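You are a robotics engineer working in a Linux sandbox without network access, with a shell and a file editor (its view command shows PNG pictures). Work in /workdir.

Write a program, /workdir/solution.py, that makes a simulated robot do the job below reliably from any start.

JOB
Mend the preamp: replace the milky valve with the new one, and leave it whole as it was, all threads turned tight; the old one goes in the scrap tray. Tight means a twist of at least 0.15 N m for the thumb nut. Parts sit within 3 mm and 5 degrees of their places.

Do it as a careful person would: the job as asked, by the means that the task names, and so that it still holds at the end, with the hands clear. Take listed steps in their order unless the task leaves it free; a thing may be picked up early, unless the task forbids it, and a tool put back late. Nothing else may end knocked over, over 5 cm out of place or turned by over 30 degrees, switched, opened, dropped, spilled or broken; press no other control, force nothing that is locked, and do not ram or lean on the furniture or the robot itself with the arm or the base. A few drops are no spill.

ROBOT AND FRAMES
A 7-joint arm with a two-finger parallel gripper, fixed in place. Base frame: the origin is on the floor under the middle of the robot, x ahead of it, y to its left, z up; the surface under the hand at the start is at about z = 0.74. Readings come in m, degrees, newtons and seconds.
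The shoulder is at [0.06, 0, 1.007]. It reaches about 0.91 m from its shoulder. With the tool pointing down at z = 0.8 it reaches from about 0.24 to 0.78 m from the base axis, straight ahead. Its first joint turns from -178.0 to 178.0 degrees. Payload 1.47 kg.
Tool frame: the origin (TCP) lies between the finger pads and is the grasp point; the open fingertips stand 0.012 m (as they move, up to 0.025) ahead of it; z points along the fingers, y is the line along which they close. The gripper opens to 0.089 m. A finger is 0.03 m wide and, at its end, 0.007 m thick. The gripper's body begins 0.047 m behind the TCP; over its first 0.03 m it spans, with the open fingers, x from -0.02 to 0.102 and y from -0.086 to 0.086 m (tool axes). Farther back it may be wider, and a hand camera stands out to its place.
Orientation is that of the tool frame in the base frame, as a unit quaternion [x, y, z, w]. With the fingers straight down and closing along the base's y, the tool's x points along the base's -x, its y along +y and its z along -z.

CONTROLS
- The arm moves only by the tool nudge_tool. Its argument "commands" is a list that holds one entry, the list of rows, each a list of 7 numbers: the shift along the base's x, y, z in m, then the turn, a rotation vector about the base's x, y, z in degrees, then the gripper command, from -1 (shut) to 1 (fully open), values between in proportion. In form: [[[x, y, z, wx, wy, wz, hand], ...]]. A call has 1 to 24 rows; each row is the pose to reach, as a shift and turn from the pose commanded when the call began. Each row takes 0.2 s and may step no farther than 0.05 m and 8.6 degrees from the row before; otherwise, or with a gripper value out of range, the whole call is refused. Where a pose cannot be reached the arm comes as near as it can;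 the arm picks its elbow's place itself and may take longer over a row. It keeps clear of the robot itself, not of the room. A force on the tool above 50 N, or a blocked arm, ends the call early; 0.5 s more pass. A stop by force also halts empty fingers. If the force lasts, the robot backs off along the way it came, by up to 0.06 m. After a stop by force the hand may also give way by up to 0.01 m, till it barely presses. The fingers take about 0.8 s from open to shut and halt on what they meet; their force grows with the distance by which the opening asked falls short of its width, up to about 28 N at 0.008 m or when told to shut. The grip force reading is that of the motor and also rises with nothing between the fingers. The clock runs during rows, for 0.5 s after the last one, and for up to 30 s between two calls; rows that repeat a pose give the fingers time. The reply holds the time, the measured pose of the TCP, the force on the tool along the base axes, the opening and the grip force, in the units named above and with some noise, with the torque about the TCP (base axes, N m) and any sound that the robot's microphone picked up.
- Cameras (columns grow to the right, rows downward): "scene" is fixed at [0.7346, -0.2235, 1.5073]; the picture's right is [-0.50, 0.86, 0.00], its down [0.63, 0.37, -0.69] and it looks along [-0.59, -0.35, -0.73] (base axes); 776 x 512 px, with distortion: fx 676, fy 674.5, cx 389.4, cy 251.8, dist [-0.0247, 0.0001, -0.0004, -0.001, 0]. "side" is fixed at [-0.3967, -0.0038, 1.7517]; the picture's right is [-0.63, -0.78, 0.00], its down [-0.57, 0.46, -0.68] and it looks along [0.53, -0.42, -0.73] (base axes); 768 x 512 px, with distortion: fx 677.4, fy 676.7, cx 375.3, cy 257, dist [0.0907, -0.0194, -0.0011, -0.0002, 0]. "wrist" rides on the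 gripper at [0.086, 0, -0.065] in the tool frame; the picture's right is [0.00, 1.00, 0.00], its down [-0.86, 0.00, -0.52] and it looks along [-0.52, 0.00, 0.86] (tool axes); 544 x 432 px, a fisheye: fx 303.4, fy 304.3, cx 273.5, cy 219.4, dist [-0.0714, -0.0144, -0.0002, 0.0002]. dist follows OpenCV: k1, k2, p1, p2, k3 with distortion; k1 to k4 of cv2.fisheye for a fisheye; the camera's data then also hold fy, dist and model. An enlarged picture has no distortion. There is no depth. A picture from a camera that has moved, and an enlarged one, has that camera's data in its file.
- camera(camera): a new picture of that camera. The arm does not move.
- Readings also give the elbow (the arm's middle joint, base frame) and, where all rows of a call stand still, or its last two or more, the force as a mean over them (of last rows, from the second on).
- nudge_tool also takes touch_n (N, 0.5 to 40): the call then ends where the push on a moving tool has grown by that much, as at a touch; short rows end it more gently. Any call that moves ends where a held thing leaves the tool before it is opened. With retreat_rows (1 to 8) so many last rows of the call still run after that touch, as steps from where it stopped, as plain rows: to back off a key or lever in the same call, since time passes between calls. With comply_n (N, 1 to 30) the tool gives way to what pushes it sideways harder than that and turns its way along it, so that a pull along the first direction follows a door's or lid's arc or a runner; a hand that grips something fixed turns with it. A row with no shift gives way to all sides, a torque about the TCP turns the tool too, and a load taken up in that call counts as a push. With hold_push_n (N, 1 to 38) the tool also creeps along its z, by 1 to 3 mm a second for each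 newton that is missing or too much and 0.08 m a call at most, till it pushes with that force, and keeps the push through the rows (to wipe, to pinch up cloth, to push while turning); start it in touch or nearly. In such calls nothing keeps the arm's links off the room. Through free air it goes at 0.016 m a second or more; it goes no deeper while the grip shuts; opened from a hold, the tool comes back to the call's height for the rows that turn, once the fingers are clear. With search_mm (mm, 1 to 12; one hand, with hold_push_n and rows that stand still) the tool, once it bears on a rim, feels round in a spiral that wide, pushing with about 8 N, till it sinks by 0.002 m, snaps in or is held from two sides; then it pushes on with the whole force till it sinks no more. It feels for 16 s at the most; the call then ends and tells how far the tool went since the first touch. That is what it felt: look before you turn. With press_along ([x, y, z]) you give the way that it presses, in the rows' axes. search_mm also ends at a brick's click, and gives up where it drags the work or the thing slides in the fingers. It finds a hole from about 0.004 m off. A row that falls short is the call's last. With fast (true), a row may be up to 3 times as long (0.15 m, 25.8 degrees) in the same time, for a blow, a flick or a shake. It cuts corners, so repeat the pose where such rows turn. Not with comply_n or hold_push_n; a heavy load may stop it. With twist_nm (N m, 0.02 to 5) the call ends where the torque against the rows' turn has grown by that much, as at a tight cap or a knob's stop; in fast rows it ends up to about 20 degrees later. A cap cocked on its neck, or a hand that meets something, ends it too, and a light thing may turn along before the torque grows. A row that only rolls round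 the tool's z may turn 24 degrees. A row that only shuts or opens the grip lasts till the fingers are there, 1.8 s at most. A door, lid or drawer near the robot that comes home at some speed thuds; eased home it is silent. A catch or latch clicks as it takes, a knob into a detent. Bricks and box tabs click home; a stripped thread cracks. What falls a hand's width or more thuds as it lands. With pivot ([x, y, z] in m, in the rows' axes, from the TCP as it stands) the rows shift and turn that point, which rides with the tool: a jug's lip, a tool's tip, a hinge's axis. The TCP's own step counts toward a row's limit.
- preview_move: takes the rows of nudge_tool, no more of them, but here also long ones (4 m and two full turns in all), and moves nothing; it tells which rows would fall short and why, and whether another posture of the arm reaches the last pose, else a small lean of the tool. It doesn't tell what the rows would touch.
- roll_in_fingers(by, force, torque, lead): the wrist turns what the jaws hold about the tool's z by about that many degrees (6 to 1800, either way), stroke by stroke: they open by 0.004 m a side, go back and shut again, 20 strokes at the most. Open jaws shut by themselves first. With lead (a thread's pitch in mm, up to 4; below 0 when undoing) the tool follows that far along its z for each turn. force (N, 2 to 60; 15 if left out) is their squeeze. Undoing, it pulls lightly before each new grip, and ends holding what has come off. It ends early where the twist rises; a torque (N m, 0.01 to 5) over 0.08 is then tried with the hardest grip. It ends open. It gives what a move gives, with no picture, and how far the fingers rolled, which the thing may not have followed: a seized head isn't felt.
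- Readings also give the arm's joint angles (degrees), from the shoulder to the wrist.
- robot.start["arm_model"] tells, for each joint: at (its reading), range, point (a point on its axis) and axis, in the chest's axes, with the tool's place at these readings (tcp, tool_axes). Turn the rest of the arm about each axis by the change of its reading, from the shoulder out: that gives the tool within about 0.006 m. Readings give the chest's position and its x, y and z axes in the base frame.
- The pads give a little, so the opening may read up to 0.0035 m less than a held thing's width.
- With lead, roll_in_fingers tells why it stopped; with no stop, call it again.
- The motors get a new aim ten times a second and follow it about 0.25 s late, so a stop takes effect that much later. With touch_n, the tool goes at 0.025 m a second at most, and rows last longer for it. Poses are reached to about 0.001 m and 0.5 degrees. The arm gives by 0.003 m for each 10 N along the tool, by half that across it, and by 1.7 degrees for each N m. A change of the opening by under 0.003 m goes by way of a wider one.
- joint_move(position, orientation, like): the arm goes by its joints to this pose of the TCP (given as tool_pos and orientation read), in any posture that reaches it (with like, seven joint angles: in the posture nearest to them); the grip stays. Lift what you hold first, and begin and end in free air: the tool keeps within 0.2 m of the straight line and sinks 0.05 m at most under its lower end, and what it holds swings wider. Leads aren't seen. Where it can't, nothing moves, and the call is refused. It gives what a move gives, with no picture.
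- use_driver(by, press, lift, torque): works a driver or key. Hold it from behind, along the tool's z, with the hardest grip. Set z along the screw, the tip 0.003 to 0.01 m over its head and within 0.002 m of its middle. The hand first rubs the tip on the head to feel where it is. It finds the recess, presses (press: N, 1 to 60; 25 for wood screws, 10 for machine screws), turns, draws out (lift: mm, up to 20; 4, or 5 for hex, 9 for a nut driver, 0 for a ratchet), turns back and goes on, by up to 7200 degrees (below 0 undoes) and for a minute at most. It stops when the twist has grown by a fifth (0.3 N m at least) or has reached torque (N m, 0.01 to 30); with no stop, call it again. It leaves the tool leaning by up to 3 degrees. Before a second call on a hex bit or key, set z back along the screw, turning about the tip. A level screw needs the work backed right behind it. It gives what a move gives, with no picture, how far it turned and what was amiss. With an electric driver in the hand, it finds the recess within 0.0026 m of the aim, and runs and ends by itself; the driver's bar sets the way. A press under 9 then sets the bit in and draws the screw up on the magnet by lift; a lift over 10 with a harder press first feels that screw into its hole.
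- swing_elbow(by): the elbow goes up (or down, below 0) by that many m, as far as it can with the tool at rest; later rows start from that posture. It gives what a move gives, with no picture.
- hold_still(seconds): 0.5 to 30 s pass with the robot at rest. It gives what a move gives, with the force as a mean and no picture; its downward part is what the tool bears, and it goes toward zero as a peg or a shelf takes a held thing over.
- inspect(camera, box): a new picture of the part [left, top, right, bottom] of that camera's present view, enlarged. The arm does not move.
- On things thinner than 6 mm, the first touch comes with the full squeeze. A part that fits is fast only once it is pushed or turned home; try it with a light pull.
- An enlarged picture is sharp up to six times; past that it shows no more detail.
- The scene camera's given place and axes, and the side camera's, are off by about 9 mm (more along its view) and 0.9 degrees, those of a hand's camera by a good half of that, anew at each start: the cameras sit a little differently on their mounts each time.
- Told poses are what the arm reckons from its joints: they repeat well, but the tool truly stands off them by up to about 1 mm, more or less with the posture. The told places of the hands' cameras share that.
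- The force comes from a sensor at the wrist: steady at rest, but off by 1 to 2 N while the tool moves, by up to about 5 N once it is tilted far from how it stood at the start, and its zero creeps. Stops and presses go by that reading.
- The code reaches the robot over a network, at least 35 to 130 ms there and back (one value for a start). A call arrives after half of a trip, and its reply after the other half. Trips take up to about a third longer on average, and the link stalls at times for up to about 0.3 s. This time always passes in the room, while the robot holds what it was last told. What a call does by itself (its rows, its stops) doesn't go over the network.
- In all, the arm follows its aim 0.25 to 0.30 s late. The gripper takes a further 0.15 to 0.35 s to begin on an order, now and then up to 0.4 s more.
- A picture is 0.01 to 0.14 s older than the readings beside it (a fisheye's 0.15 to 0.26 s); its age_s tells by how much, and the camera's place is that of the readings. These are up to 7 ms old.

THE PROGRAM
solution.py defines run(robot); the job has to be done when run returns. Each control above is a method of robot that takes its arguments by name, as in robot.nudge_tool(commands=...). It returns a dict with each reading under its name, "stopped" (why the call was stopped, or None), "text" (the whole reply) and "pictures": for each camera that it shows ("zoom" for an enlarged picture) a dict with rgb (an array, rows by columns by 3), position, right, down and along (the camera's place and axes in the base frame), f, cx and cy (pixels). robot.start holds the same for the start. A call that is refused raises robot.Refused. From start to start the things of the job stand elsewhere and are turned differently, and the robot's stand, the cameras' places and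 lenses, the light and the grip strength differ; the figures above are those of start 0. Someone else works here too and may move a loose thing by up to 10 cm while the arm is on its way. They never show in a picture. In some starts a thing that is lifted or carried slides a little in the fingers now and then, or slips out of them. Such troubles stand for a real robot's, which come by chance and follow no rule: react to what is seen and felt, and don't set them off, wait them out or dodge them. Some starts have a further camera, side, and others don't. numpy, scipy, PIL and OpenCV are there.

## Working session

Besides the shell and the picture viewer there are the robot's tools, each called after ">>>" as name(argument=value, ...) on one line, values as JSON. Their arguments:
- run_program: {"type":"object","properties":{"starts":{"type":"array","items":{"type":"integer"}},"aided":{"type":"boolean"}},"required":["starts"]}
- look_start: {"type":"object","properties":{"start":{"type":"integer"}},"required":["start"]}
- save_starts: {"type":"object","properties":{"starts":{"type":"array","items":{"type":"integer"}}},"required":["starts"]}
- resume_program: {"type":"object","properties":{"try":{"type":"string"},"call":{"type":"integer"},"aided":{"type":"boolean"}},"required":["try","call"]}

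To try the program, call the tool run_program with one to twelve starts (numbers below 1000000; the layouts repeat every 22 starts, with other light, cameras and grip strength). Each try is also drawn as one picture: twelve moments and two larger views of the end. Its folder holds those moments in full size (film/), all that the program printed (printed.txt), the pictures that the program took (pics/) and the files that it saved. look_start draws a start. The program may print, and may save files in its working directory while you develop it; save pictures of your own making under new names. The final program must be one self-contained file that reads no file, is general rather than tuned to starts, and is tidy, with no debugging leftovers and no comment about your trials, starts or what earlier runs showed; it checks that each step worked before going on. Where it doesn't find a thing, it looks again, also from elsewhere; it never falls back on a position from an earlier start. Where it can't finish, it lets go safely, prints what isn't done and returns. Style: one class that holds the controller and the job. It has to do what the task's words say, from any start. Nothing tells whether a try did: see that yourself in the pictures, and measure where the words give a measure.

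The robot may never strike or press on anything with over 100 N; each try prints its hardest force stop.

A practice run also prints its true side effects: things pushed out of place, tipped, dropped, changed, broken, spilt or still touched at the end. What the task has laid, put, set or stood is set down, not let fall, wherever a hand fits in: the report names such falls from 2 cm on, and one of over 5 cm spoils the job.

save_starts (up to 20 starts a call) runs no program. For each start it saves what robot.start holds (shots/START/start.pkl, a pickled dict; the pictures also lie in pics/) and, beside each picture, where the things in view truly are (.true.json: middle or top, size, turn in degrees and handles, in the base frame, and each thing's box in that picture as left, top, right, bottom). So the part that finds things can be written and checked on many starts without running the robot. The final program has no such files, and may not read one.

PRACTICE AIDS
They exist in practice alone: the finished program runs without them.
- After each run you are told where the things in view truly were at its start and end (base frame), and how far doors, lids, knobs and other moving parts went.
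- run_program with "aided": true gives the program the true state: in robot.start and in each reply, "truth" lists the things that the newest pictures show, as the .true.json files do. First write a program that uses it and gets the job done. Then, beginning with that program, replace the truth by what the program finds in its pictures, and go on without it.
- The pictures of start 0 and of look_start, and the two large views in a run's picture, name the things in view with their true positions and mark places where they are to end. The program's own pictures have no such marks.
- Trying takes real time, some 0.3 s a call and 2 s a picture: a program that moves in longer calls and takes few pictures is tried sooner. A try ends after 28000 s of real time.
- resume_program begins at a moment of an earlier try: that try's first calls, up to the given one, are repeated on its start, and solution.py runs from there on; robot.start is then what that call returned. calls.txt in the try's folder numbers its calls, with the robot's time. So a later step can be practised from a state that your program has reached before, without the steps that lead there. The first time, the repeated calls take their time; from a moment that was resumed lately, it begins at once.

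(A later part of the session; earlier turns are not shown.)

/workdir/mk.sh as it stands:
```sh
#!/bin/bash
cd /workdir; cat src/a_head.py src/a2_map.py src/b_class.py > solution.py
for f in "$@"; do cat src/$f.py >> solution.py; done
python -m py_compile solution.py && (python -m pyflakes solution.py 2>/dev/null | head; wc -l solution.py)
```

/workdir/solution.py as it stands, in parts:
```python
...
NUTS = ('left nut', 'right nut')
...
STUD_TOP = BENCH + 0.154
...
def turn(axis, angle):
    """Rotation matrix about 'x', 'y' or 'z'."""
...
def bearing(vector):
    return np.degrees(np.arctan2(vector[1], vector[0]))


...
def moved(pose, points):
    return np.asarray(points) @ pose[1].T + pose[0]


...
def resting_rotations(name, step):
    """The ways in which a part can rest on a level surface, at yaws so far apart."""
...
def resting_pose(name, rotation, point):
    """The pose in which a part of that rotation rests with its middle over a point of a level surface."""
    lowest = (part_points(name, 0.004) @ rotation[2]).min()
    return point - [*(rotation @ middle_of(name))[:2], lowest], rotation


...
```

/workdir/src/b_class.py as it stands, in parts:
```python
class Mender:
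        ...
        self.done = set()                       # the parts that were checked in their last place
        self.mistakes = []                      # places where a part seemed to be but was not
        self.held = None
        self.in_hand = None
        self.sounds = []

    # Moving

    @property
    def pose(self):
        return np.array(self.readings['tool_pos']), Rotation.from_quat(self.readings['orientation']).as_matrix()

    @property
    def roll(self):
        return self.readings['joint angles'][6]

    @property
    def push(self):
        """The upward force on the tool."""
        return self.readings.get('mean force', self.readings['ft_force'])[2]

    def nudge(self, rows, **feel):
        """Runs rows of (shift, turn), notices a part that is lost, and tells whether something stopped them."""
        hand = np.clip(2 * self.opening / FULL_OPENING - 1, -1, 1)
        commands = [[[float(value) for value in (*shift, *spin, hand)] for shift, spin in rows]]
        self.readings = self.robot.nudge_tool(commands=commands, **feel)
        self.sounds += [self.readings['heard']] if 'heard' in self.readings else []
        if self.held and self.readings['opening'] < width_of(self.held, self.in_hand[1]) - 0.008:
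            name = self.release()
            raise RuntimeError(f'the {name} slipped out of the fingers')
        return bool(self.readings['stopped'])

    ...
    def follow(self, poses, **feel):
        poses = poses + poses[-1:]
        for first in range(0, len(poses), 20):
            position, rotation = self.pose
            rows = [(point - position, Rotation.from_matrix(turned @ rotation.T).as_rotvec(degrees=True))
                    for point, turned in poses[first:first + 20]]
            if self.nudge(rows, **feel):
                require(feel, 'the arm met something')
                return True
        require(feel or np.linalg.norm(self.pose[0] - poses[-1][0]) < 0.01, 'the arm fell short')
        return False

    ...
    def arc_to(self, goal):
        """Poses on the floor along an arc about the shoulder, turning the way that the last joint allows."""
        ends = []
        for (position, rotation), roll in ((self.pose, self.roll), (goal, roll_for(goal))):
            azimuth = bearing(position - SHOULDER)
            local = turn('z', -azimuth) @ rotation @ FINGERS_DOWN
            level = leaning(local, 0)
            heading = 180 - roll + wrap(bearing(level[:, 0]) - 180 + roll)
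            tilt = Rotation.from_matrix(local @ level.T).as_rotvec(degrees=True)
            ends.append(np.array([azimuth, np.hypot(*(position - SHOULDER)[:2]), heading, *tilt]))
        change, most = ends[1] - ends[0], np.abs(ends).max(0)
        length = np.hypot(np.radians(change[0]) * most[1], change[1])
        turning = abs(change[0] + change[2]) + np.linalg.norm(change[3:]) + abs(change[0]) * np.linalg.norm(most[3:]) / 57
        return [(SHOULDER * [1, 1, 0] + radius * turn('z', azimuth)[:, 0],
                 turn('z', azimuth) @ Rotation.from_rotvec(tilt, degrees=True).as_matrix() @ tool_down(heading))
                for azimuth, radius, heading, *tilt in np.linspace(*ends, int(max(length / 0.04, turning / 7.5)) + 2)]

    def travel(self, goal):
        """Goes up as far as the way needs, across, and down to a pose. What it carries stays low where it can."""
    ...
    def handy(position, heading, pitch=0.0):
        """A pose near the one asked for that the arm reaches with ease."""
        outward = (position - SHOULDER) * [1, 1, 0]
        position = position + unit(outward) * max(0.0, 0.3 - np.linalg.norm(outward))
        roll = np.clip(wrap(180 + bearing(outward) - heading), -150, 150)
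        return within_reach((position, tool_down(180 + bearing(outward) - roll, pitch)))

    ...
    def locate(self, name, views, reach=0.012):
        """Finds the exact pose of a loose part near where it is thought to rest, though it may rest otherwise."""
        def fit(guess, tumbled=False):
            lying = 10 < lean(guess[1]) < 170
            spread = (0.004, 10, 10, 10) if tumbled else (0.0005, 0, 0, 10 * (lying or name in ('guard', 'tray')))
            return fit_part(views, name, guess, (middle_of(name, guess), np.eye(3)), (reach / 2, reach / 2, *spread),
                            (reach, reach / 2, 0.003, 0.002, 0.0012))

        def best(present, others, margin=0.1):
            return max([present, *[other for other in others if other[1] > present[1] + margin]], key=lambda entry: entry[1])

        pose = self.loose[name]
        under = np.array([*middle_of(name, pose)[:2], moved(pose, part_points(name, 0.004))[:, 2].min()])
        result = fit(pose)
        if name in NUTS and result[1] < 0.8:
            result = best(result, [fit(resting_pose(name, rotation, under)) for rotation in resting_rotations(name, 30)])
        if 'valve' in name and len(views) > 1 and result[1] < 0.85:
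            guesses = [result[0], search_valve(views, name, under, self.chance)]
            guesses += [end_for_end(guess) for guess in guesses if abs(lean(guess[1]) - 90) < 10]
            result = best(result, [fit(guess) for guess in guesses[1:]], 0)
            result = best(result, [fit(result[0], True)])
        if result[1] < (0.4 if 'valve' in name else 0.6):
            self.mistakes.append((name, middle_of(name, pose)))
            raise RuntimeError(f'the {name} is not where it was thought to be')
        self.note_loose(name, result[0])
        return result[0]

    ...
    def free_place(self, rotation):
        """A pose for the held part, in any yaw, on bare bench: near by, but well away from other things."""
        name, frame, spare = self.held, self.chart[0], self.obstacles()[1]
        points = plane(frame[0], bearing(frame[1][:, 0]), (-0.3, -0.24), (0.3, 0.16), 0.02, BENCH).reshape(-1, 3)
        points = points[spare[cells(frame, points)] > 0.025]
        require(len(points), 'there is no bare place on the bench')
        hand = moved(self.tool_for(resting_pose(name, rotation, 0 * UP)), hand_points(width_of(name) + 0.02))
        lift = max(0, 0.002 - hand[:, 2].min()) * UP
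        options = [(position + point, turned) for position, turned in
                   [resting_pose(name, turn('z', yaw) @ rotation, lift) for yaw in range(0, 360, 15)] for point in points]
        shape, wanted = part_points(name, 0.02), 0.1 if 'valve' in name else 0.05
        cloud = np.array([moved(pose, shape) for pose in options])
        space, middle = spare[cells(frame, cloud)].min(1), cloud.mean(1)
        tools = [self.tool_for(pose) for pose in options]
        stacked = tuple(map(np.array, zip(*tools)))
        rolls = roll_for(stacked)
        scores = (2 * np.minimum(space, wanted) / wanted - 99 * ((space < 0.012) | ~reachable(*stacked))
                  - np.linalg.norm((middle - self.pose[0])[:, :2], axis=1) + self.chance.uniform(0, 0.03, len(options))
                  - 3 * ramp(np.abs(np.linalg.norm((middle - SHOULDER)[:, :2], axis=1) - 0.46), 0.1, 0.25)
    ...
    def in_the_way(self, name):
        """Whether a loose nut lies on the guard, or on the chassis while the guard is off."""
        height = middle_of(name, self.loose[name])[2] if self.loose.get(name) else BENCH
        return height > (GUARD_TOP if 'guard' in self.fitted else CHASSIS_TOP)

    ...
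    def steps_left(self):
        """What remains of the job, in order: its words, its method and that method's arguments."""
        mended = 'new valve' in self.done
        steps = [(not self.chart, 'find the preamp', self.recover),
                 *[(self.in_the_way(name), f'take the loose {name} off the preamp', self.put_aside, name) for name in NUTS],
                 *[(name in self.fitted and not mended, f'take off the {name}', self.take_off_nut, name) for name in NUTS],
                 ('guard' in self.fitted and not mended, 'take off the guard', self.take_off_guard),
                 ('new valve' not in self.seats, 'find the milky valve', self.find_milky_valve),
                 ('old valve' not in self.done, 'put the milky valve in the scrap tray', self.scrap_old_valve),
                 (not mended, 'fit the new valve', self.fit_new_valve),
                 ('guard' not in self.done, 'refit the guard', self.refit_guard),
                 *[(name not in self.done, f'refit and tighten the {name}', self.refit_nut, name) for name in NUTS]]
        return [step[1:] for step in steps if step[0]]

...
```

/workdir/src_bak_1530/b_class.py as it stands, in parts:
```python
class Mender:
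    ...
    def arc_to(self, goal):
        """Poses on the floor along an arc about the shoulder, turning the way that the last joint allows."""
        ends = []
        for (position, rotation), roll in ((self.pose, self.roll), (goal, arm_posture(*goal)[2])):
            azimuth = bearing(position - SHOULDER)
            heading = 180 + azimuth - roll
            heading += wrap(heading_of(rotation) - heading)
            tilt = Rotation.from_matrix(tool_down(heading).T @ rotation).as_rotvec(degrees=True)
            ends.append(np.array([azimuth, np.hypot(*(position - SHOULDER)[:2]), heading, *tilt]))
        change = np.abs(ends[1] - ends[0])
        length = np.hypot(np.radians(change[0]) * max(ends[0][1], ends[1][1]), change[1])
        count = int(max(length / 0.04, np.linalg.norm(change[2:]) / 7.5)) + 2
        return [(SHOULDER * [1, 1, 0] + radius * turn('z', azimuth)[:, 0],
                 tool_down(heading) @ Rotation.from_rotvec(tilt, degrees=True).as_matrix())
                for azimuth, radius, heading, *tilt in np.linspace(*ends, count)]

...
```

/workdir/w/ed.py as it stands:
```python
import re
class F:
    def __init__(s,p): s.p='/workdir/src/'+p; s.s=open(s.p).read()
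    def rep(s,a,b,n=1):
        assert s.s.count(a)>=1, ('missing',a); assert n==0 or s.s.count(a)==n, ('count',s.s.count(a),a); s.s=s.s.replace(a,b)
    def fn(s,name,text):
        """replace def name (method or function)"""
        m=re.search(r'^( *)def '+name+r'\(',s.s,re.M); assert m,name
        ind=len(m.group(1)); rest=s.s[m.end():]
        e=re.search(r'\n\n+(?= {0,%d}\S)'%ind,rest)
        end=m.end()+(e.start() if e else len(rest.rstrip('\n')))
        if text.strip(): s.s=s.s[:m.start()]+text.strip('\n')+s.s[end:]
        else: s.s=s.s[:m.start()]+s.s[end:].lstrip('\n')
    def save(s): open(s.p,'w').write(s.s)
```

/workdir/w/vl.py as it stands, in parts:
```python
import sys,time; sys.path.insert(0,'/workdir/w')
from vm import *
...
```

```bash
cd /workdir && ./mk.sh && awk 'length>120 {print FILENAME": "FNR": "length}' src/a_head.py src/a2_map.py src/b_class.py; python - <<'E'
import re,ast
s=open('/workdir/solution.py').read(); t=ast.parse(s)
names=[n.name for n in ast.walk(t) if isinstance(n,ast.FunctionDef)]+[x.id for n in t.body if isinstance(n,ast.Assign) for tg in n.targets for x in ast.walk(tg) if isinstance(x,ast.Name)]
print([n for n in set(names) if len(re.findall(r'\b'+n+r'\b',s))<2])
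E
for f in src/a_head.py src/a2_map.py src/b_class.py; do awk 'length>120' $f; done
```

```text
1830 solution.py
src/b_class.py: 92: 122
src/b_class.py: 244: 121
src/b_class.py: 294: 123
src/b_class.py: 313: 125
src/b_class.py: 319: 121
src/b_class.py: 431: 122
src/b_class.py: 892: 124
src/b_class.py: 893: 123
['__init__']
        turning = abs(change[0] + change[2]) + np.linalg.norm(change[3:]) + abs(change[0]) * np.linalg.norm(most[3:]) / 57
            self.travel(self.handy(moved(self.preamp, [x, 0, STUD_TOP + 0.07]), bearing(self.preamp[1][:, 0]) + heading))
                    doubt = sum(other == name and np.linalg.norm(middle - place) < 0.015 for other, place in self.mistakes)
            return max([present, *[other for other in others if other[1] > present[1] + margin]], key=lambda entry: entry[1])
            result = best(result, [fit(resting_pose(name, rotation, under)) for rotation in resting_rotations(name, 30)])
                   [resting_pose(name, turn('z', yaw) @ rotation, lift) for yaw in range(0, 360, 15)] for point in points]
                 *[(self.in_the_way(name), f'take the loose {name} off the preamp', self.put_aside, name) for name in NUTS],
                 *[(name in self.fitted and not mended, f'take off the {name}', self.take_off_nut, name) for name in NUTS],
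```

```bash
cd /workdir && cat > /tmp/e.py <<'E'
import sys; sys.path.insert(0,'/workdir/w')
from ed import F
f=F('b_class.py')
f.rep('''        turning = abs(change[0] + change[2]) + np.linalg.norm(change[3:]) + abs(change[0]) * np.linalg.norm(most[3:]) / 57
''','''        tilting = np.linalg.norm(change[3:]) + abs(np.radians(change[0])) * np.linalg.norm(most[3:])
        count = int(max(length / 0.04, (abs(change[0] + change[2]) + tilting) / 7.5)) + 2
''')
f.rep("np.linspace(*ends, int(max(length / 0.04, turning / 7.5)) + 2)]","np.linspace(*ends, count)]")
f.rep('''            self.travel(self.handy(moved(self.preamp, [x, 0, STUD_TOP + 0.07]), bearing(self.preamp[1][:, 0]) + heading))
''','''            self.travel(self.handy(moved(self.preamp, [x, 0, STUD_TOP + 0.07]), self.yaw + heading))
''')
f.rep("bearing(self.preamp[1][:, 0])","self.yaw",0)
f.rep('''    def nudge(self, rows''','''    @property
    def yaw(self):
        """The bearing of the preamp's x."""
        return bearing(self.preamp[1][:, 0])

    def nudge(self, rows''')
f.rep('''                    doubt = sum(other == name and np.linalg.norm(middle - place) < 0.015 for other, place in self.mistakes)
''','''                    doubt = sum(who == name and np.linalg.norm(middle - where) < 0.015 for who, where in self.mistakes)
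''')
f.rep('''        def best(present, others, margin=0.1):
            return max([present, *[other for other in others if other[1] > present[1] + margin]], key=lambda entry: entry[1])
''','''        def best(present, guesses, margin=0.1, tumbled=False):
            other = max((fit(guess, tumbled) for guess in guesses), key=lambda entry: entry[1])
            return other if other[1] > present[1] + margin else present
''')
f.rep("best(result, [fit(resting_pose(name, rotation, under)) for rotation in resting_rotations(name, 30)])","best(result, [resting_pose(name, rotation, under) for rotation in resting_rotations(name, 30)])")
f.rep('''            result = best(result, [fit(guess) for guess in guesses[1:]], 0)
            result = best(result, [fit(result[0], True)])
''','''            result = best(result, guesses[1:], margin=0)
            result = best(result, [result[0]], tumbled=True)
''')
f.rep('''        options = [(position + point, turned) for position, turned in
                   [resting_pose(name, turn('z', yaw) @ rotation, lift) for yaw in range(0, 360, 15)] for point in points]
''','''        poses = [resting_pose(name, turn('z', yaw) @ rotation, lift) for yaw in range(0, 360, 15)]
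        options = [(pose[0] + point, pose[1]) for pose in poses for point in points]
''')
f.rep('''                 *[(self.in_the_way(name), f'take the loose {name} off the preamp', self.put_aside, name) for name in NUTS],
                 *[(name in self.fitted and not mended, f'take off the {name}', self.take_off_nut, name) for name in NUTS],
''','''                 *[(self.in_the_way(nut), f'clear the loose {nut} away', self.put_aside, nut) for nut in NUTS],
                 *[(nut in self.fitted and not mended, f'take off the {nut}', self.take_off_nut, nut) for nut in NUTS],
''')
f.rep('''*[(name not in self.done, f'refit and tighten the {name}', self.refit_nut, name) for name in NUTS]]''','''*[(nut not in self.done, f'refit and tighten the {nut}', self.refit_nut, nut) for nut in NUTS]]''')
f.rep('''            rows = [(point - position, Rotation.from_matrix(turned @ rotation.T).as_rotvec(degrees=True))
                    for point, turned in poses[first:first + 20]]''','''            rows = [(pose[0] - position, Rotation.from_matrix(pose[1] @ rotation.T).as_rotvec(degrees=True))
                    for pose in poses[first:first + 20]]''')
f.save()
E
python /tmp/e.py && grep -n "self.yaw" src/b_class.py | head -3 && ./mk.sh && awk 'length>120 {print FNR": "length}' solution.py; grep -n "def yaw" -A3 solution.py; python w/vl.py plain
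```

```text
228:            heading += self.yaw
250:            self.travel(self.handy(moved(self.preamp, [x, 0, STUD_TOP + 0.07]), self.yaw + heading))
259:            grid = plane(self.preamp[0], self.yaw, MAP_LOW, MAP_HIGH, CELL, BENCH)
1837 solution.py
956:    def yaw(self):
957-        """The bearing of the preamp's x."""
958-        return bearing(self.preamp[1][:, 0])
959-
('new valve', 'lie') 29 med [7.09 1.53 0.5  5.   0.88 0.46] bad 1
('new valve', 'stand') 44 med [2.56 1.93 0.   1.   0.92 0.03] bad 0
('old valve', 'lie') 28 med [6.48 2.31 0.5  5.   0.8  0.65] bad 5
('old valve', 'prop') 10 med [14.61  2.63  2.06  3.    0.79  0.47] bad 3
('old valve', 'tray') 1 med [11.21  1.74  0.32  5.    0.98  0.71] bad 0
```

>>> run_program(starts=[200,201,202,203,204,205,206,207,208,209,210,211])

```text
start 200: the program ran to its end; ended at 727 s after 411 calls; force stops 0; side effects: none; picture: runs/039_start200/film.png
truly, at the start (base frame, m): valve guard middle [0.566, -0.291, 0.859], turned -135.0 degrees; thumb nut middle [0.614, -0.243, 0.892], turned -135.0 degrees; thumb nut middle [0.518, -0.339, 0.892], turned -135.0 degrees; valve middle [0.585, -0.272, 0.828], turned -135.0 degrees; new valve middle [0.384, -0.203, 0.782], turned 132.0 degrees; milky valve middle [0.548, -0.309, 0.828], turned -135.0 degrees; scrap tray top [0.672, -0.127, 0.744], turned -125.0 degrees; pop shield middle [0.357, -0.541, 0.869], turned -85.0 degrees; preamp gain knob middle [0.491, -0.306, 0.764], turned to -140.0 degrees (shut -140.0, open 140.0); valve holder middle [0.411, -0.411, 0.751], turned -145.0 degrees; valve preamp middle [0.583, -0.308, 0.817], turned -135.0 degrees; stand stem middle [0.272, -0.499, 0.78], turned -135.0 degrees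; shield holder middle [0.357, -0.541, 0.752], turned -85.0 degrees
truly, at the end (base frame, m): valve guard middle [0.566, -0.291, 0.859], turned -135.0 degrees; thumb nut middle [0.614, -0.242, 0.892], turned -72.0 degrees; thumb nut middle [0.518, -0.339, 0.892], turned 57.0 degrees; valve middle [0.584, -0.272, 0.828], turned -135.0 degrees; new valve middle [0.548, -0.309, 0.828], turned -136.0 degrees; milky valve middle [0.675, -0.13, 0.759], turned 63.0 degrees; scrap tray top [0.672, -0.127, 0.744], turned -125.0 degrees; pop shield middle [0.357, -0.541, 0.869], turned -85.0 degrees; valve preamp middle [0.583, -0.307, 0.817], turned -135.0 degrees; preamp gain knob middle [0.491, -0.305, 0.764], turned to -140.0 degrees (shut -140.0, open 140.0); valve holder middle [0.411, -0.411, 0.751], turned -145.0 degrees
truly, parts that move: preamp gain knob turns from -140 (shut) to 140 (open) degrees: -140 at the start, -140 to -140 on the way, -140 at the end; red power switch turns from -14 (shut) to 14 (open) degrees: -14 at the start, -14 to -14 on the way, -14 at the end; desktop synth cutoff knob turns from -140 (shut) to 140 (open) degrees: 75 at the start, 75 to 75 on the way, 75 at the end; desktop synth volume knob turns from -140 (shut) to 140 (open) degrees: -60 at the start, -60 to -60 on the way, -60 at the end
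The preamp is mended.

start 201: the program ran to its end; ended at 745 s after 422 calls; force stops 0; side effects: none; picture: runs/039_start201/film.png
truly, at the start (base frame, m): valve guard middle [0.566, -0.291, 0.859], turned -135.0 degrees; thumb nut middle [0.614, -0.243, 0.892], turned -135.0 degrees; thumb nut middle [0.518, -0.339, 0.892], turned -135.0 degrees; valve middle [0.585, -0.272, 0.828], turned -135.0 degrees; new valve middle [0.435, -0.285, 0.782], turned 124.0 degrees; milky valve middle [0.548, -0.309, 0.828], turned -135.0 degrees; scrap tray top [0.725, -0.18, 0.744], turned -137.0 degrees; preamp gain knob middle [0.491, -0.306, 0.764], turned to -140.0 degrees (shut -140.0, open 140.0); valve preamp middle [0.583, -0.308, 0.817], turned -135.0 degrees
truly, at the end (base frame, m): valve guard middle [0.566, -0.29, 0.859], turned -135.0 degrees; thumb nut middle [0.614, -0.242, 0.892], turned -164.0 degrees; thumb nut middle [0.518, -0.338, 0.892], turned 79.0 degrees; valve middle [0.584, -0.272, 0.828], turned -135.0 degrees; new valve middle [0.548, -0.309, 0.828], turned -135.0 degrees; milky valve middle [0.723, -0.178, 0.759], turned 35.0 degrees; scrap tray top [0.725, -0.181, 0.744], turned -137.0 degrees; pop shield middle [0.357, -0.541, 0.869], turned -85.0 degrees; valve preamp middle [0.583, -0.307, 0.817], turned -135.0 degrees; preamp gain knob middle [0.491, -0.305, 0.764], turned to -140.0 degrees (shut -140.0, open 140.0); valve holder middle [0.509, -0.486, 0.751], turned -161.0 degrees
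truly, parts that move: preamp gain knob turns from -140 (shut) to 140 (open) degrees: -140 at the start, -140 to -140 on the way, -140 at the end; red power switch turns from -14 (shut) to 14 (open) degrees: -14 at the start, -14 to -14 on the way, -14 at the end; desktop synth cutoff knob turns from -140 (shut) to 140 (open) degrees: 75 at the start, 75 to 75 on the way, 75 at the end; desktop synth volume knob turns from -140 (shut) to 140 (open) degrees: -60 at the start, -60 to -60 on the way, -60 at the end
Setback: the left nut is not where it was thought to be.
The preamp is mended.

start 202: the program ran to its end; ended at 726 s after 424 calls; force stops 0; side effects: none; picture: runs/039_start202/film.png
truly, at the start (base frame, m): valve guard middle [0.556, 0.145, 0.859], turned -90.0 degrees; thumb nut middle [0.556, 0.213, 0.892], turned -90.0 degrees; thumb nut middle [0.556, 0.077, 0.892], turned -90.0 degrees; valve middle [0.556, 0.171, 0.828], turned -90.0 degrees; new valve middle [0.425, 0.303, 0.782], turned 48.0 degrees; milky valve middle [0.556, 0.119, 0.828], turned -90.0 degrees; scrap tray top [0.675, 0.328, 0.744], turned -97.0 degrees; preamp gain knob middle [0.513, 0.081, 0.764], turned to -140.0 degrees (shut -140.0, open 140.0); valve preamp middle [0.58, 0.145, 0.817], turned -90.0 degrees; pop shield middle [0.585, -0.18, 0.869], turned -40.0 degrees
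truly, at the end (base frame, m): valve guard middle [0.556, 0.146, 0.859], turned -90.0 degrees; thumb nut middle [0.555, 0.213, 0.892], turned -19.0 degrees; thumb nut middle [0.556, 0.077, 0.892], turned 142.0 degrees; valve middle [0.555, 0.171, 0.828], turned -90.0 degrees; new valve middle [0.555, 0.119, 0.828], turned -89.0 degrees; milky valve middle [0.671, 0.33, 0.76], turned 77.0 degrees; scrap tray top [0.676, 0.328, 0.744], turned -97.0 degrees; pop shield middle [0.585, -0.18, 0.869], turned -40.0 degrees; valve preamp middle [0.579, 0.145, 0.817], turned -90.0 degrees; preamp gain knob middle [0.513, 0.081, 0.764], turned to -140.0 degrees (shut -140.0, open 140.0); valve holder middle [0.654, -0.053, 0.751], turned -72.0 degrees
truly, parts that move: preamp gain knob turns from -140 (shut) to 140 (open) degrees: -140 at the start, -140 to -140 on the way, -140 at the end; red power switch turns from -14 (shut) to 14 (open) degrees: -14 at the start, -14 to -14 on the way, -14 at the end; desktop synth cutoff knob turns from -140 (shut) to 140 (open) degrees: 75 at the start, 75 to 75 on the way, 75 at the end; desktop synth volume knob turns from -140 (shut) to 140 (open) degrees: -60 at the start, -60 to -60 on the way, -60 at the end
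The preamp is mended.

start 203: the program ran to its end; ended at 668 s after 399 calls; force stops 0; side effects: none; picture: runs/039_start203/film.png
truly, at the start (base frame, m): valve guard middle [0.245, -0.556, 0.859], turned -180.0 degrees; thumb nut middle [0.313, -0.556, 0.892], turned -180.0 degrees; thumb nut middle [0.177, -0.556, 0.892], turned -180.0 degrees; valve middle [0.271, -0.556, 0.828], turned -180.0 degrees; new valve middle [0.149, -0.383, 0.782], turned -61.0 degrees; milky valve middle [0.219, -0.556, 0.828], turned -180.0 degrees; scrap tray top [0.433, -0.566, 0.744], turned 168.0 degrees
truly, at the end (base frame, m): valve guard middle [0.245, -0.556, 0.859], turned -180.0 degrees; thumb nut middle [0.313, -0.556, 0.892], turned -101.0 degrees; thumb nut middle [0.177, -0.555, 0.892], turned 26.0 degrees; valve middle [0.271, -0.556, 0.828], turned 180.0 degrees; new valve middle [0.219, -0.555, 0.828], turned 180.0 degrees; milky valve middle [0.431, -0.563, 0.759], turned -20.0 degrees; scrap tray top [0.433, -0.567, 0.744], turned 168.0 degrees; pop shield middle [-0.08, -0.585, 0.869], turned -130.0 degrees; valve preamp middle [0.245, -0.58, 0.817], turned 180.0 degrees; preamp gain knob middle [0.181, -0.513, 0.764], turned to -140.0 degrees (shut -140.0, open 140.0); leaflet middle [0.251, -0.826, 0.873], turned 165.0 degrees; valve holder middle [0.027, -0.538, 0.751], turned 161.0 degrees
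truly, parts that move: red power switch turns from -14 (shut) to 14 (open) degrees: -14 at the start, -14 to -14 on the way, -14 at the end; desktop synth cutoff knob turns from -140 (shut) to 140 (open) degrees: 75 at the start, 75 to 75 on the way, 75 at the end; preamp gain knob turns from -140 (shut) to 140 (open) degrees: -140 at the start, -140 to -140 on the way, -140 at the end
The preamp is mended.

start 204: the program ran to its end; ended at 989 s after 540 calls; force stops 0; side effects: none; picture: runs/039_start204/film.png
truly, at the start (base frame, m): valve guard middle [0.602, -0.326, 0.859], turned -135.0 degrees; thumb nut middle [0.65, -0.278, 0.892], turned -135.0 degrees; thumb nut middle [0.554, -0.374, 0.892], turned -135.0 degrees; valve middle [0.62, -0.308, 0.828], turned -135.0 degrees; new valve middle [0.298, -0.354, 0.755], turned -104.0 degrees; milky valve middle [0.583, -0.344, 0.828], turned -135.0 degrees; scrap tray top [0.739, -0.216, 0.744], turned -137.0 degrees; pop shield middle [0.392, -0.576, 0.869], turned -85.0 degrees; valve holder middle [0.395, -0.371, 0.751], turned -100.0 degrees; preamp gain knob middle [0.526, -0.341, 0.764], turned to -140.0 degrees (shut -140.0, open 140.0); stand stem middle [0.307, -0.534, 0.78], turned -135.0 degrees
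truly, at the end (base frame, m): valve guard middle [0.601, -0.326, 0.859], turned -135.0 degrees; thumb nut middle [0.65, -0.278, 0.892], turned 95.0 degrees; thumb nut middle [0.553, -0.374, 0.892], turned 36.0 degrees; valve middle [0.62, -0.308, 0.828], turned -135.0 degrees; new valve middle [0.583, -0.344, 0.828], turned -136.0 degrees; milky valve middle [0.735, -0.215, 0.759], turned 34.0 degrees; scrap tray top [0.741, -0.217, 0.744], turned -137.0 degrees; pop shield middle [0.392, -0.576, 0.869], turned -85.0 degrees; preamp gain knob middle [0.526, -0.341, 0.764], turned to -140.0 degrees (shut -140.0, open 140.0); valve preamp middle [0.618, -0.343, 0.817], turned -135.0 degrees; valve holder middle [0.395, -0.371, 0.751], turned -100.0 degrees
truly, parts that move: preamp gain knob turns from -140 (shut) to 140 (open) degrees: -140 at the start, -140 to -140 on the way, -140 at the end; red power switch turns from -14 (shut) to 14 (open) degrees: -14 at the start, -14 to -14 on the way, -14 at the end; desktop synth cutoff knob turns from -140 (shut) to 140 (open) degrees: 75 at the start, 75 to 75 on the way, 75 at the end
Setback: the new valve slipped out of the fingers.
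Setback: the new valve slipped out of the fingers.
Setback: the guard slipped out of the fingers.
The preamp is mended.

start 205: the program ran to its end; ended at 687 s after 393 calls; force stops 0; side effects: none; picture: runs/039_start205/film.png
truly, at the start (base frame, m): valve guard middle [0.637, -0.291, 0.859], turned -135.0 degrees; thumb nut middle [0.685, -0.243, 0.892], turned -135.0 degrees; thumb nut middle [0.589, -0.339, 0.892], turned -135.0 degrees; valve middle [0.655, -0.272, 0.828], turned -135.0 degrees; new valve middle [0.503, -0.407, 0.782], turned -35.0 degrees; milky valve middle [0.619, -0.309, 0.828], turned -135.0 degrees; scrap tray top [0.729, -0.137, 0.744], turned -144.0 degrees; pop shield middle [0.428, -0.541, 0.869], turned -85.0 degrees; valve holder middle [0.464, -0.298, 0.751], turned -136.0 degrees; stand stem middle [0.343, -0.499, 0.78], turned -135.0 degrees; preamp gain knob middle [0.562, -0.306, 0.764], turned to -140.0 degrees (shut -140.0, open 140.0)
truly, at the end (base frame, m): valve guard middle [0.637, -0.291, 0.859], turned -135.0 degrees; thumb nut middle [0.685, -0.242, 0.892], turned -78.0 degrees; thumb nut middle [0.589, -0.338, 0.892], turned 89.0 degrees; valve middle [0.655, -0.272, 0.828], turned -135.0 degrees; new valve middle [0.618, -0.309, 0.828], turned -134.0 degrees; milky valve middle [0.726, -0.135, 0.759], turned 27.0 degrees; scrap tray top [0.73, -0.138, 0.744], turned -144.0 degrees; pop shield middle [0.428, -0.541, 0.869], turned -85.0 degrees; preamp gain knob middle [0.561, -0.305, 0.764], turned to -140.0 degrees (shut -140.0, open 140.0); valve preamp middle [0.654, -0.307, 0.817], turned -135.0 degrees; valve holder middle [0.464, -0.298, 0.751], turned -136.0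 degrees
truly, parts that move: preamp gain knob turns from -140 (shut) to 140 (open) degrees: -140 at the start, -140 to -140 on the way, -140 at the end; red power switch turns from -14 (shut) to 14 (open) degrees: -14 at the start, -14 to -14 on the way, -14 at the end; desktop synth cutoff knob turns from -140 (shut) to 140 (open) degrees: 75 at the start, 75 to 75 on the way, 75 at the end
The preamp is mended.

start 206: the program ran to its end; ended at 665 s after 391 calls; force stops 0; side effects: none; picture: runs/039_start206/film.png
truly, at the start (base frame, m): valve guard middle [0.556, 0.095, 0.859], turned -90.0 degrees; thumb nut middle [0.556, 0.163, 0.892], turned -90.0 degrees; thumb nut middle [0.556, 0.027, 0.892], turned -90.0 degrees; valve middle [0.556, 0.121, 0.828], turned -90.0 degrees; new valve middle [0.507, -0.13, 0.782], turned -11.0 degrees; milky valve middle [0.556, 0.069, 0.828], turned -90.0 degrees; scrap tray top [0.615, 0.289, 0.744], turned -74.0 degrees; valve holder middle [0.418, 0.033, 0.751], turned -90.0 degrees; preamp gain knob middle [0.513, 0.031, 0.764], turned to -140.0 degrees (shut -140.0, open 140.0); pop shield middle [0.585, -0.23, 0.869], turned -40.0 degrees; valve preamp middle [0.58, 0.095, 0.817], turned -90.0 degrees; stand stem middle [0.495, -0.26, 0.78], turned -90.0 degrees; shield holder middle [0.585, -0.23, 0.752], turned -40.0 degrees
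truly, at the end (base frame, m): valve guard middle [0.556, 0.095, 0.859], turned -90.0 degrees; thumb nut middle [0.556, 0.163, 0.892], turned -37.0 degrees; thumb nut middle [0.555, 0.027, 0.892], turned 97.0 degrees; valve middle [0.556, 0.121, 0.828], turned -90.0 degrees; new valve middle [0.555, 0.069, 0.828], turned -90.0 degrees; milky valve middle [0.621, 0.295, 0.759], turned -82.0 degrees; scrap tray top [0.614, 0.289, 0.744], turned -74.0 degrees; pop shield middle [0.585, -0.23, 0.869], turned -40.0 degrees; valve preamp middle [0.579, 0.095, 0.817], turned -90.0 degrees; preamp gain knob middle [0.513, 0.031, 0.764], turned to -140.0 degrees (shut -140.0, open 140.0); valve holder middle [0.418, 0.033, 0.751], turned -90.0 degrees
truly, parts that move: preamp gain knob turns from -140 (shut) to 140 (open) degrees: -140 at the start, -140 to -140 on the way, -140 at the end; red power switch turns from -14 (shut) to 14 (open) degrees: -14 at the start, -14 to -14 on the way, -14 at the end; desktop synth cutoff knob turns from -140 (shut) to 140 (open) degrees: 75 at the start, 75 to 75 on the way, 75 at the end; desktop synth volume knob turns from -140 (shut) to 140 (open) degrees: -60 at the start, -60 to -60 on the way, -60 at the end
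The preamp is mended.

start 207: the program ran to its end; ended at 701 s after 392 calls; force stops 0; side effects: none; picture: runs/039_start207/film.png
truly, at the start (base frame, m): valve guard middle [0.538, 0.39, 0.859], turned -45.0 degrees; thumb nut middle [0.49, 0.438, 0.892], turned -45.0 degrees; thumb nut middle [0.586, 0.342, 0.892], turned -45.0 degrees; valve middle [0.52, 0.408, 0.828], turned -45.0 degrees; new valve middle [0.649, 0.277, 0.782], turned 76.0 degrees; milky valve middle [0.556, 0.371, 0.828], turned -45.0 degrees; scrap tray top [0.434, 0.578, 0.744], turned -59.0 degrees; valve holder middle [0.551, 0.253, 0.751], turned -49.0 degrees
truly, at the end (base frame, m): valve guard middle [0.538, 0.389, 0.859], turned -45.0 degrees; thumb nut middle [0.49, 0.438, 0.892], turned -159.0 degrees; thumb nut middle [0.586, 0.341, 0.892], turned 160.0 degrees; valve middle [0.519, 0.408, 0.828], turned -45.0 degrees; new valve middle [0.556, 0.371, 0.828], turned -42.0 degrees; milky valve middle [0.432, 0.575, 0.759], turned 113.0 degrees; scrap tray top [0.435, 0.579, 0.744], turned -59.0 degrees; pop shield middle [0.788, 0.18, 0.869], turned 5.0 degrees; preamp gain knob middle [0.553, 0.314, 0.764], turned to -140.0 degrees (shut -140.0, open 140.0); valve preamp middle [0.555, 0.406, 0.817], turned -45.0 degrees; valve holder middle [0.551, 0.253, 0.751], turned -49.0 degrees
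truly, parts that move: preamp gain knob turns from -140 (shut) to 140 (open) degrees: -140 at the start, -140 to -140 on the way, -140 at the end; red power switch turns from -14 (shut) to 14 (open) degrees: -14 at the start, -14 to -14 on the way, -14 at the end; desktop synth cutoff knob turns from -140 (shut) to 140 (open) degrees: 75 at the start, 75 to 75 on the way, 75 at the end; desktop synth volume knob turns from -140 (shut) to 140 (open) degrees: -60 at the start, -60 to -60 on the way, -60 at the end
The preamp is mended.

start 208: the program ran to its end; ended at 982 s after 559 calls; force stops 0; side effects: none; picture: runs/039_start208/film.png
truly, at the start (base frame, m): valve guard middle [0.566, -0.291, 0.859], turned -135.0 degrees; thumb nut middle [0.614, -0.243, 0.892], turned -135.0 degrees; thumb nut middle [0.518, -0.339, 0.892], turned -135.0 degrees; valve middle [0.585, -0.272, 0.828], turned -135.0 degrees; new valve middle [0.668, -0.443, 0.782], turned -96.0 degrees; milky valve middle [0.548, -0.309, 0.828], turned -135.0 degrees; scrap tray top [0.745, -0.171, 0.744], turned -133.0 degrees; preamp gain knob middle [0.491, -0.306, 0.764], turned to -140.0 degrees (shut -140.0, open 140.0)
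truly, at the end (base frame, m): valve guard middle [0.565, -0.291, 0.859], turned -135.0 degrees; thumb nut middle [0.614, -0.242, 0.892], turned -75.0 degrees; thumb nut middle [0.518, -0.338, 0.892], turned 90.0 degrees; valve middle [0.584, -0.272, 0.828], turned -135.0 degrees; new valve middle [0.547, -0.309, 0.828], turned -135.0 degrees; milky valve middle [0.742, -0.169, 0.759], turned 40.0 degrees; scrap tray top [0.746, -0.171, 0.744], turned -133.0 degrees; pop shield middle [0.357, -0.541, 0.869], turned -85.0 degrees; valve preamp middle [0.583, -0.307, 0.817], turned -135.0 degrees; preamp gain knob middle [0.49, -0.305, 0.764], turned to -140.0 degrees (shut -140.0, open 140.0); valve holder middle [0.431, -0.413, 0.751], turned -118.0 degrees
truly, parts that move: preamp gain knob turns from -140 (shut) to 140 (open) degrees: -140 at the start, -140 to -140 on the way, -140 at the end; red power switch turns from -14 (shut) to 14 (open) degrees: -14 at the start, -14 to -14 on the way, -14 at the end; desktop synth cutoff knob turns from -140 (shut) to 140 (open) degrees: 75 at the start, 75 to 75 on the way, 75 at the end; desktop synth volume knob turns from -140 (shut) to 140 (open) degrees: -60 at the start, -60 to -60 on the way, -60 at the end
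Setback: the new valve slipped out of the fingers.
Setback: the right nut slipped out of the fingers.
The preamp is mended.

start 209: the program ran to its end; ended at 808 s after 474 calls; force stops 0; side effects: none; picture: runs/039_start209/film.png
truly, at the start (base frame, m): valve guard middle [0.531, -0.397, 0.859], turned -135.0 degrees; thumb nut middle [0.579, -0.349, 0.892], turned -135.0 degrees; thumb nut middle [0.483, -0.445, 0.892], turned -135.0 degrees; valve middle [0.549, -0.378, 0.828], turned -135.0 degrees; new valve middle [0.365, -0.575, 0.782], turned -67.0 degrees; milky valve middle [0.513, -0.415, 0.828], turned -135.0 degrees; scrap tray top [0.609, -0.229, 0.744], turned -130.0 degrees
truly, at the end (base frame, m): valve guard middle [0.531, -0.397, 0.859], turned -135.0 degrees; thumb nut middle [0.579, -0.348, 0.892], turned 57.0 degrees; thumb nut middle [0.483, -0.444, 0.892], turned 172.0 degrees; valve middle [0.549, -0.378, 0.828], turned -135.0 degrees; new valve middle [0.512, -0.415, 0.828], turned -135.0 degrees; milky valve middle [0.611, -0.233, 0.759], turned 59.0 degrees; scrap tray top [0.609, -0.228, 0.744], turned -130.0 degrees; pop shield middle [0.322, -0.647, 0.869], turned -85.0 degrees; preamp gain knob middle [0.455, -0.411, 0.764], turned to -140.0 degrees (shut -140.0, open 140.0); valve preamp middle [0.548, -0.413, 0.817], turned -135.0 degrees; valve holder middle [0.346, -0.415, 0.751], turned -146.0 degrees
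truly, parts that move: red power switch turns from -14 (shut) to 14 (open) degrees: -14 at the start, -14 to -14 on the way, -14 at the end; desktop synth cutoff knob turns from -140 (shut) to 140 (open) degrees: 75 at the start, 75 to 75 on the way, 75 at the end; preamp gain knob turns from -140 (shut) to 140 (open) degrees: -140 at the start, -140 to -140 on the way, -140 at the end; desktop synth volume knob turns from -140 (shut) to 140 (open) degrees: -60 at the start, -60 to -60 on the way, -60 at the end
Setback: the guard is not where it was thought to be.
The preamp is mended.

start 210: the program ran to its end; ended at 965 s after 581 calls; force stops 0; side effects: none; picture: runs/039_start210/film.png
truly, at the start (base frame, m): valve guard middle [0.245, -0.506, 0.859], turned -180.0 degrees; thumb nut middle [0.313, -0.506, 0.892], turned -180.0 degrees; thumb nut middle [0.177, -0.506, 0.892], turned -180.0 degrees; valve middle [0.271, -0.506, 0.828], turned -180.0 degrees; new valve middle [0.225, -0.341, 0.782], turned 19.0 degrees; milky valve middle [0.219, -0.506, 0.828], turned -180.0 degrees; scrap tray top [0.435, -0.549, 0.744], turned -175.0 degrees; pop shield middle [-0.08, -0.535, 0.869], turned -130.0 degrees; stand stem middle [-0.11, -0.445, 0.78], turned 180.0 degrees; shield holder middle [-0.08, -0.535, 0.752], turned -130.0 degrees; stand base middle [-0.228, -0.49, 0.758], turned -180.0 degrees; valve holder middle [0.029, -0.465, 0.751], turned 150.0 degrees; leaflet middle [-0.225, -0.789, 0.873], turned 180.0 degrees
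truly, at the end (base frame, m): valve guard middle [0.245, -0.505, 0.859], turned -179.0 degrees; thumb nut middle [0.313, -0.504, 0.892], turned 71.0 degrees; thumb nut middle [0.177, -0.506, 0.892], turned 40.0 degrees; valve middle [0.271, -0.505, 0.828], turned -179.0 degrees; new valve middle [0.219, -0.505, 0.828], turned -180.0 degrees; milky valve middle [0.431, -0.546, 0.759], turned -4.0 degrees; scrap tray top [0.435, -0.55, 0.744], turned -175.0 degrees; pop shield middle [-0.08, -0.535, 0.869], turned -130.0 degrees; valve preamp middle [0.245, -0.529, 0.817], turned -179.0 degrees; preamp gain knob middle [0.181, -0.463, 0.764], turned to -140.0 degrees (shut -140.0, open 140.0); valve holder middle [0.029, -0.465, 0.751], turned 150.0 degrees
truly, parts that move: preamp gain knob turns from -140 (shut) to 140 (open) degrees: -140 at the start, -140 to -140 on the way, -140 at the end; red power switch turns from -14 (shut) to 14 (open) degrees: -14 at the start, -14 to -14 on the way, -14 at the end; desktop synth cutoff knob turns from -140 (shut) to 140 (open) degrees: 75 at the start, 75 to 75 on the way, 75 at the end; desktop synth volume knob turns from -140 (shut) to 140 (open) degrees: -60 at the start, -60 to -60 on the way, -60 at the end
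Setback: the new valve slipped out of the fingers.
Setback: the new valve slipped out of the fingers.
Setback: the preamp is not where it was.
The preamp is mended.

start 211: the program ran to its end; ended at 702 s after 407 calls; force stops 0; side effects: none; picture: runs/039_start211/film.png
truly, at the start (base frame, m): valve guard middle [0.195, -0.556, 0.859], turned -180.0 degrees; thumb nut middle [0.263, -0.556, 0.892], turned -180.0 degrees; thumb nut middle [0.127, -0.556, 0.892], turned -180.0 degrees; valve middle [0.221, -0.556, 0.828], turned -180.0 degrees; new valve middle [0.069, -0.395, 0.782], turned -92.0 degrees; milky valve middle [0.169, -0.556, 0.828], turned -180.0 degrees; scrap tray top [0.396, -0.514, 0.744], turned 0.0 degrees
truly, at the end (base frame, m): valve guard middle [0.194, -0.556, 0.859], turned -180.0 degrees; thumb nut middle [0.263, -0.555, 0.892], turned -112.0 degrees; thumb nut middle [0.127, -0.556, 0.892], turned 30.0 degrees; valve middle [0.221, -0.556, 0.828], turned -180.0 degrees; new valve middle [0.169, -0.556, 0.828], turned -180.0 degrees; milky valve middle [0.395, -0.518, 0.759], turned 8.0 degrees; scrap tray top [0.396, -0.513, 0.744], turned 0.0 degrees; pop shield middle [-0.13, -0.585, 0.869], turned -130.0 degrees; valve preamp middle [0.195, -0.58, 0.817], turned -180.0 degrees; preamp gain knob middle [0.131, -0.513, 0.764], turned to -140.0 degrees (shut -140.0, open 140.0); leaflet middle [0.182, -0.801, 0.873], turned -167.0 degrees; valve holder middle [0.021, -0.576, 0.751], turned -175.0 degrees
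truly, parts that move: red power switch turns from -14 (shut) to 14 (open) degrees: -14 at the start, -14 to -14 on the way, -14 at the end; desktop synth cutoff knob turns from -140 (shut) to 140 (open) degrees: 75 at the start, 75 to 75 on the way, 75 at the end; preamp gain knob turns from -140 (shut) to 140 (open) degrees: -140 at the start, -140 to -140 on the way, -140 at the end; desktop synth volume knob turns from -140 (shut) to 140 (open) degrees: -60 at the start, -60 to -60 on the way, -60 at the end
Setback: the right nut slipped out of the fingers.
The preamp is mended.
```

```bash
cd /workdir && cp solution.py good_039.py && rm -rf src_bak_039 && cp -r src src_bak_039 && ls runs/039_start210 runs/039_start210/film && cat runs/039_start204/printed.txt
```

```text
runs/039_start210:
calls.txt
film
film.png
pics
printed.txt
solution.py

runs/039_start210/film:
00_0s.png
01_42s.png
02_76s.png
03_116s.png
04_167s.png
05_236s.png
06_295s.png
07_408s.png
08_573s.png
09_708s.png
10_827s.png
11_965s.png
Setback: the new valve slipped out of the fingers.
Setback: the new valve slipped out of the fingers.
Setback: the guard slipped out of the fingers.
The preamp is mended.
```

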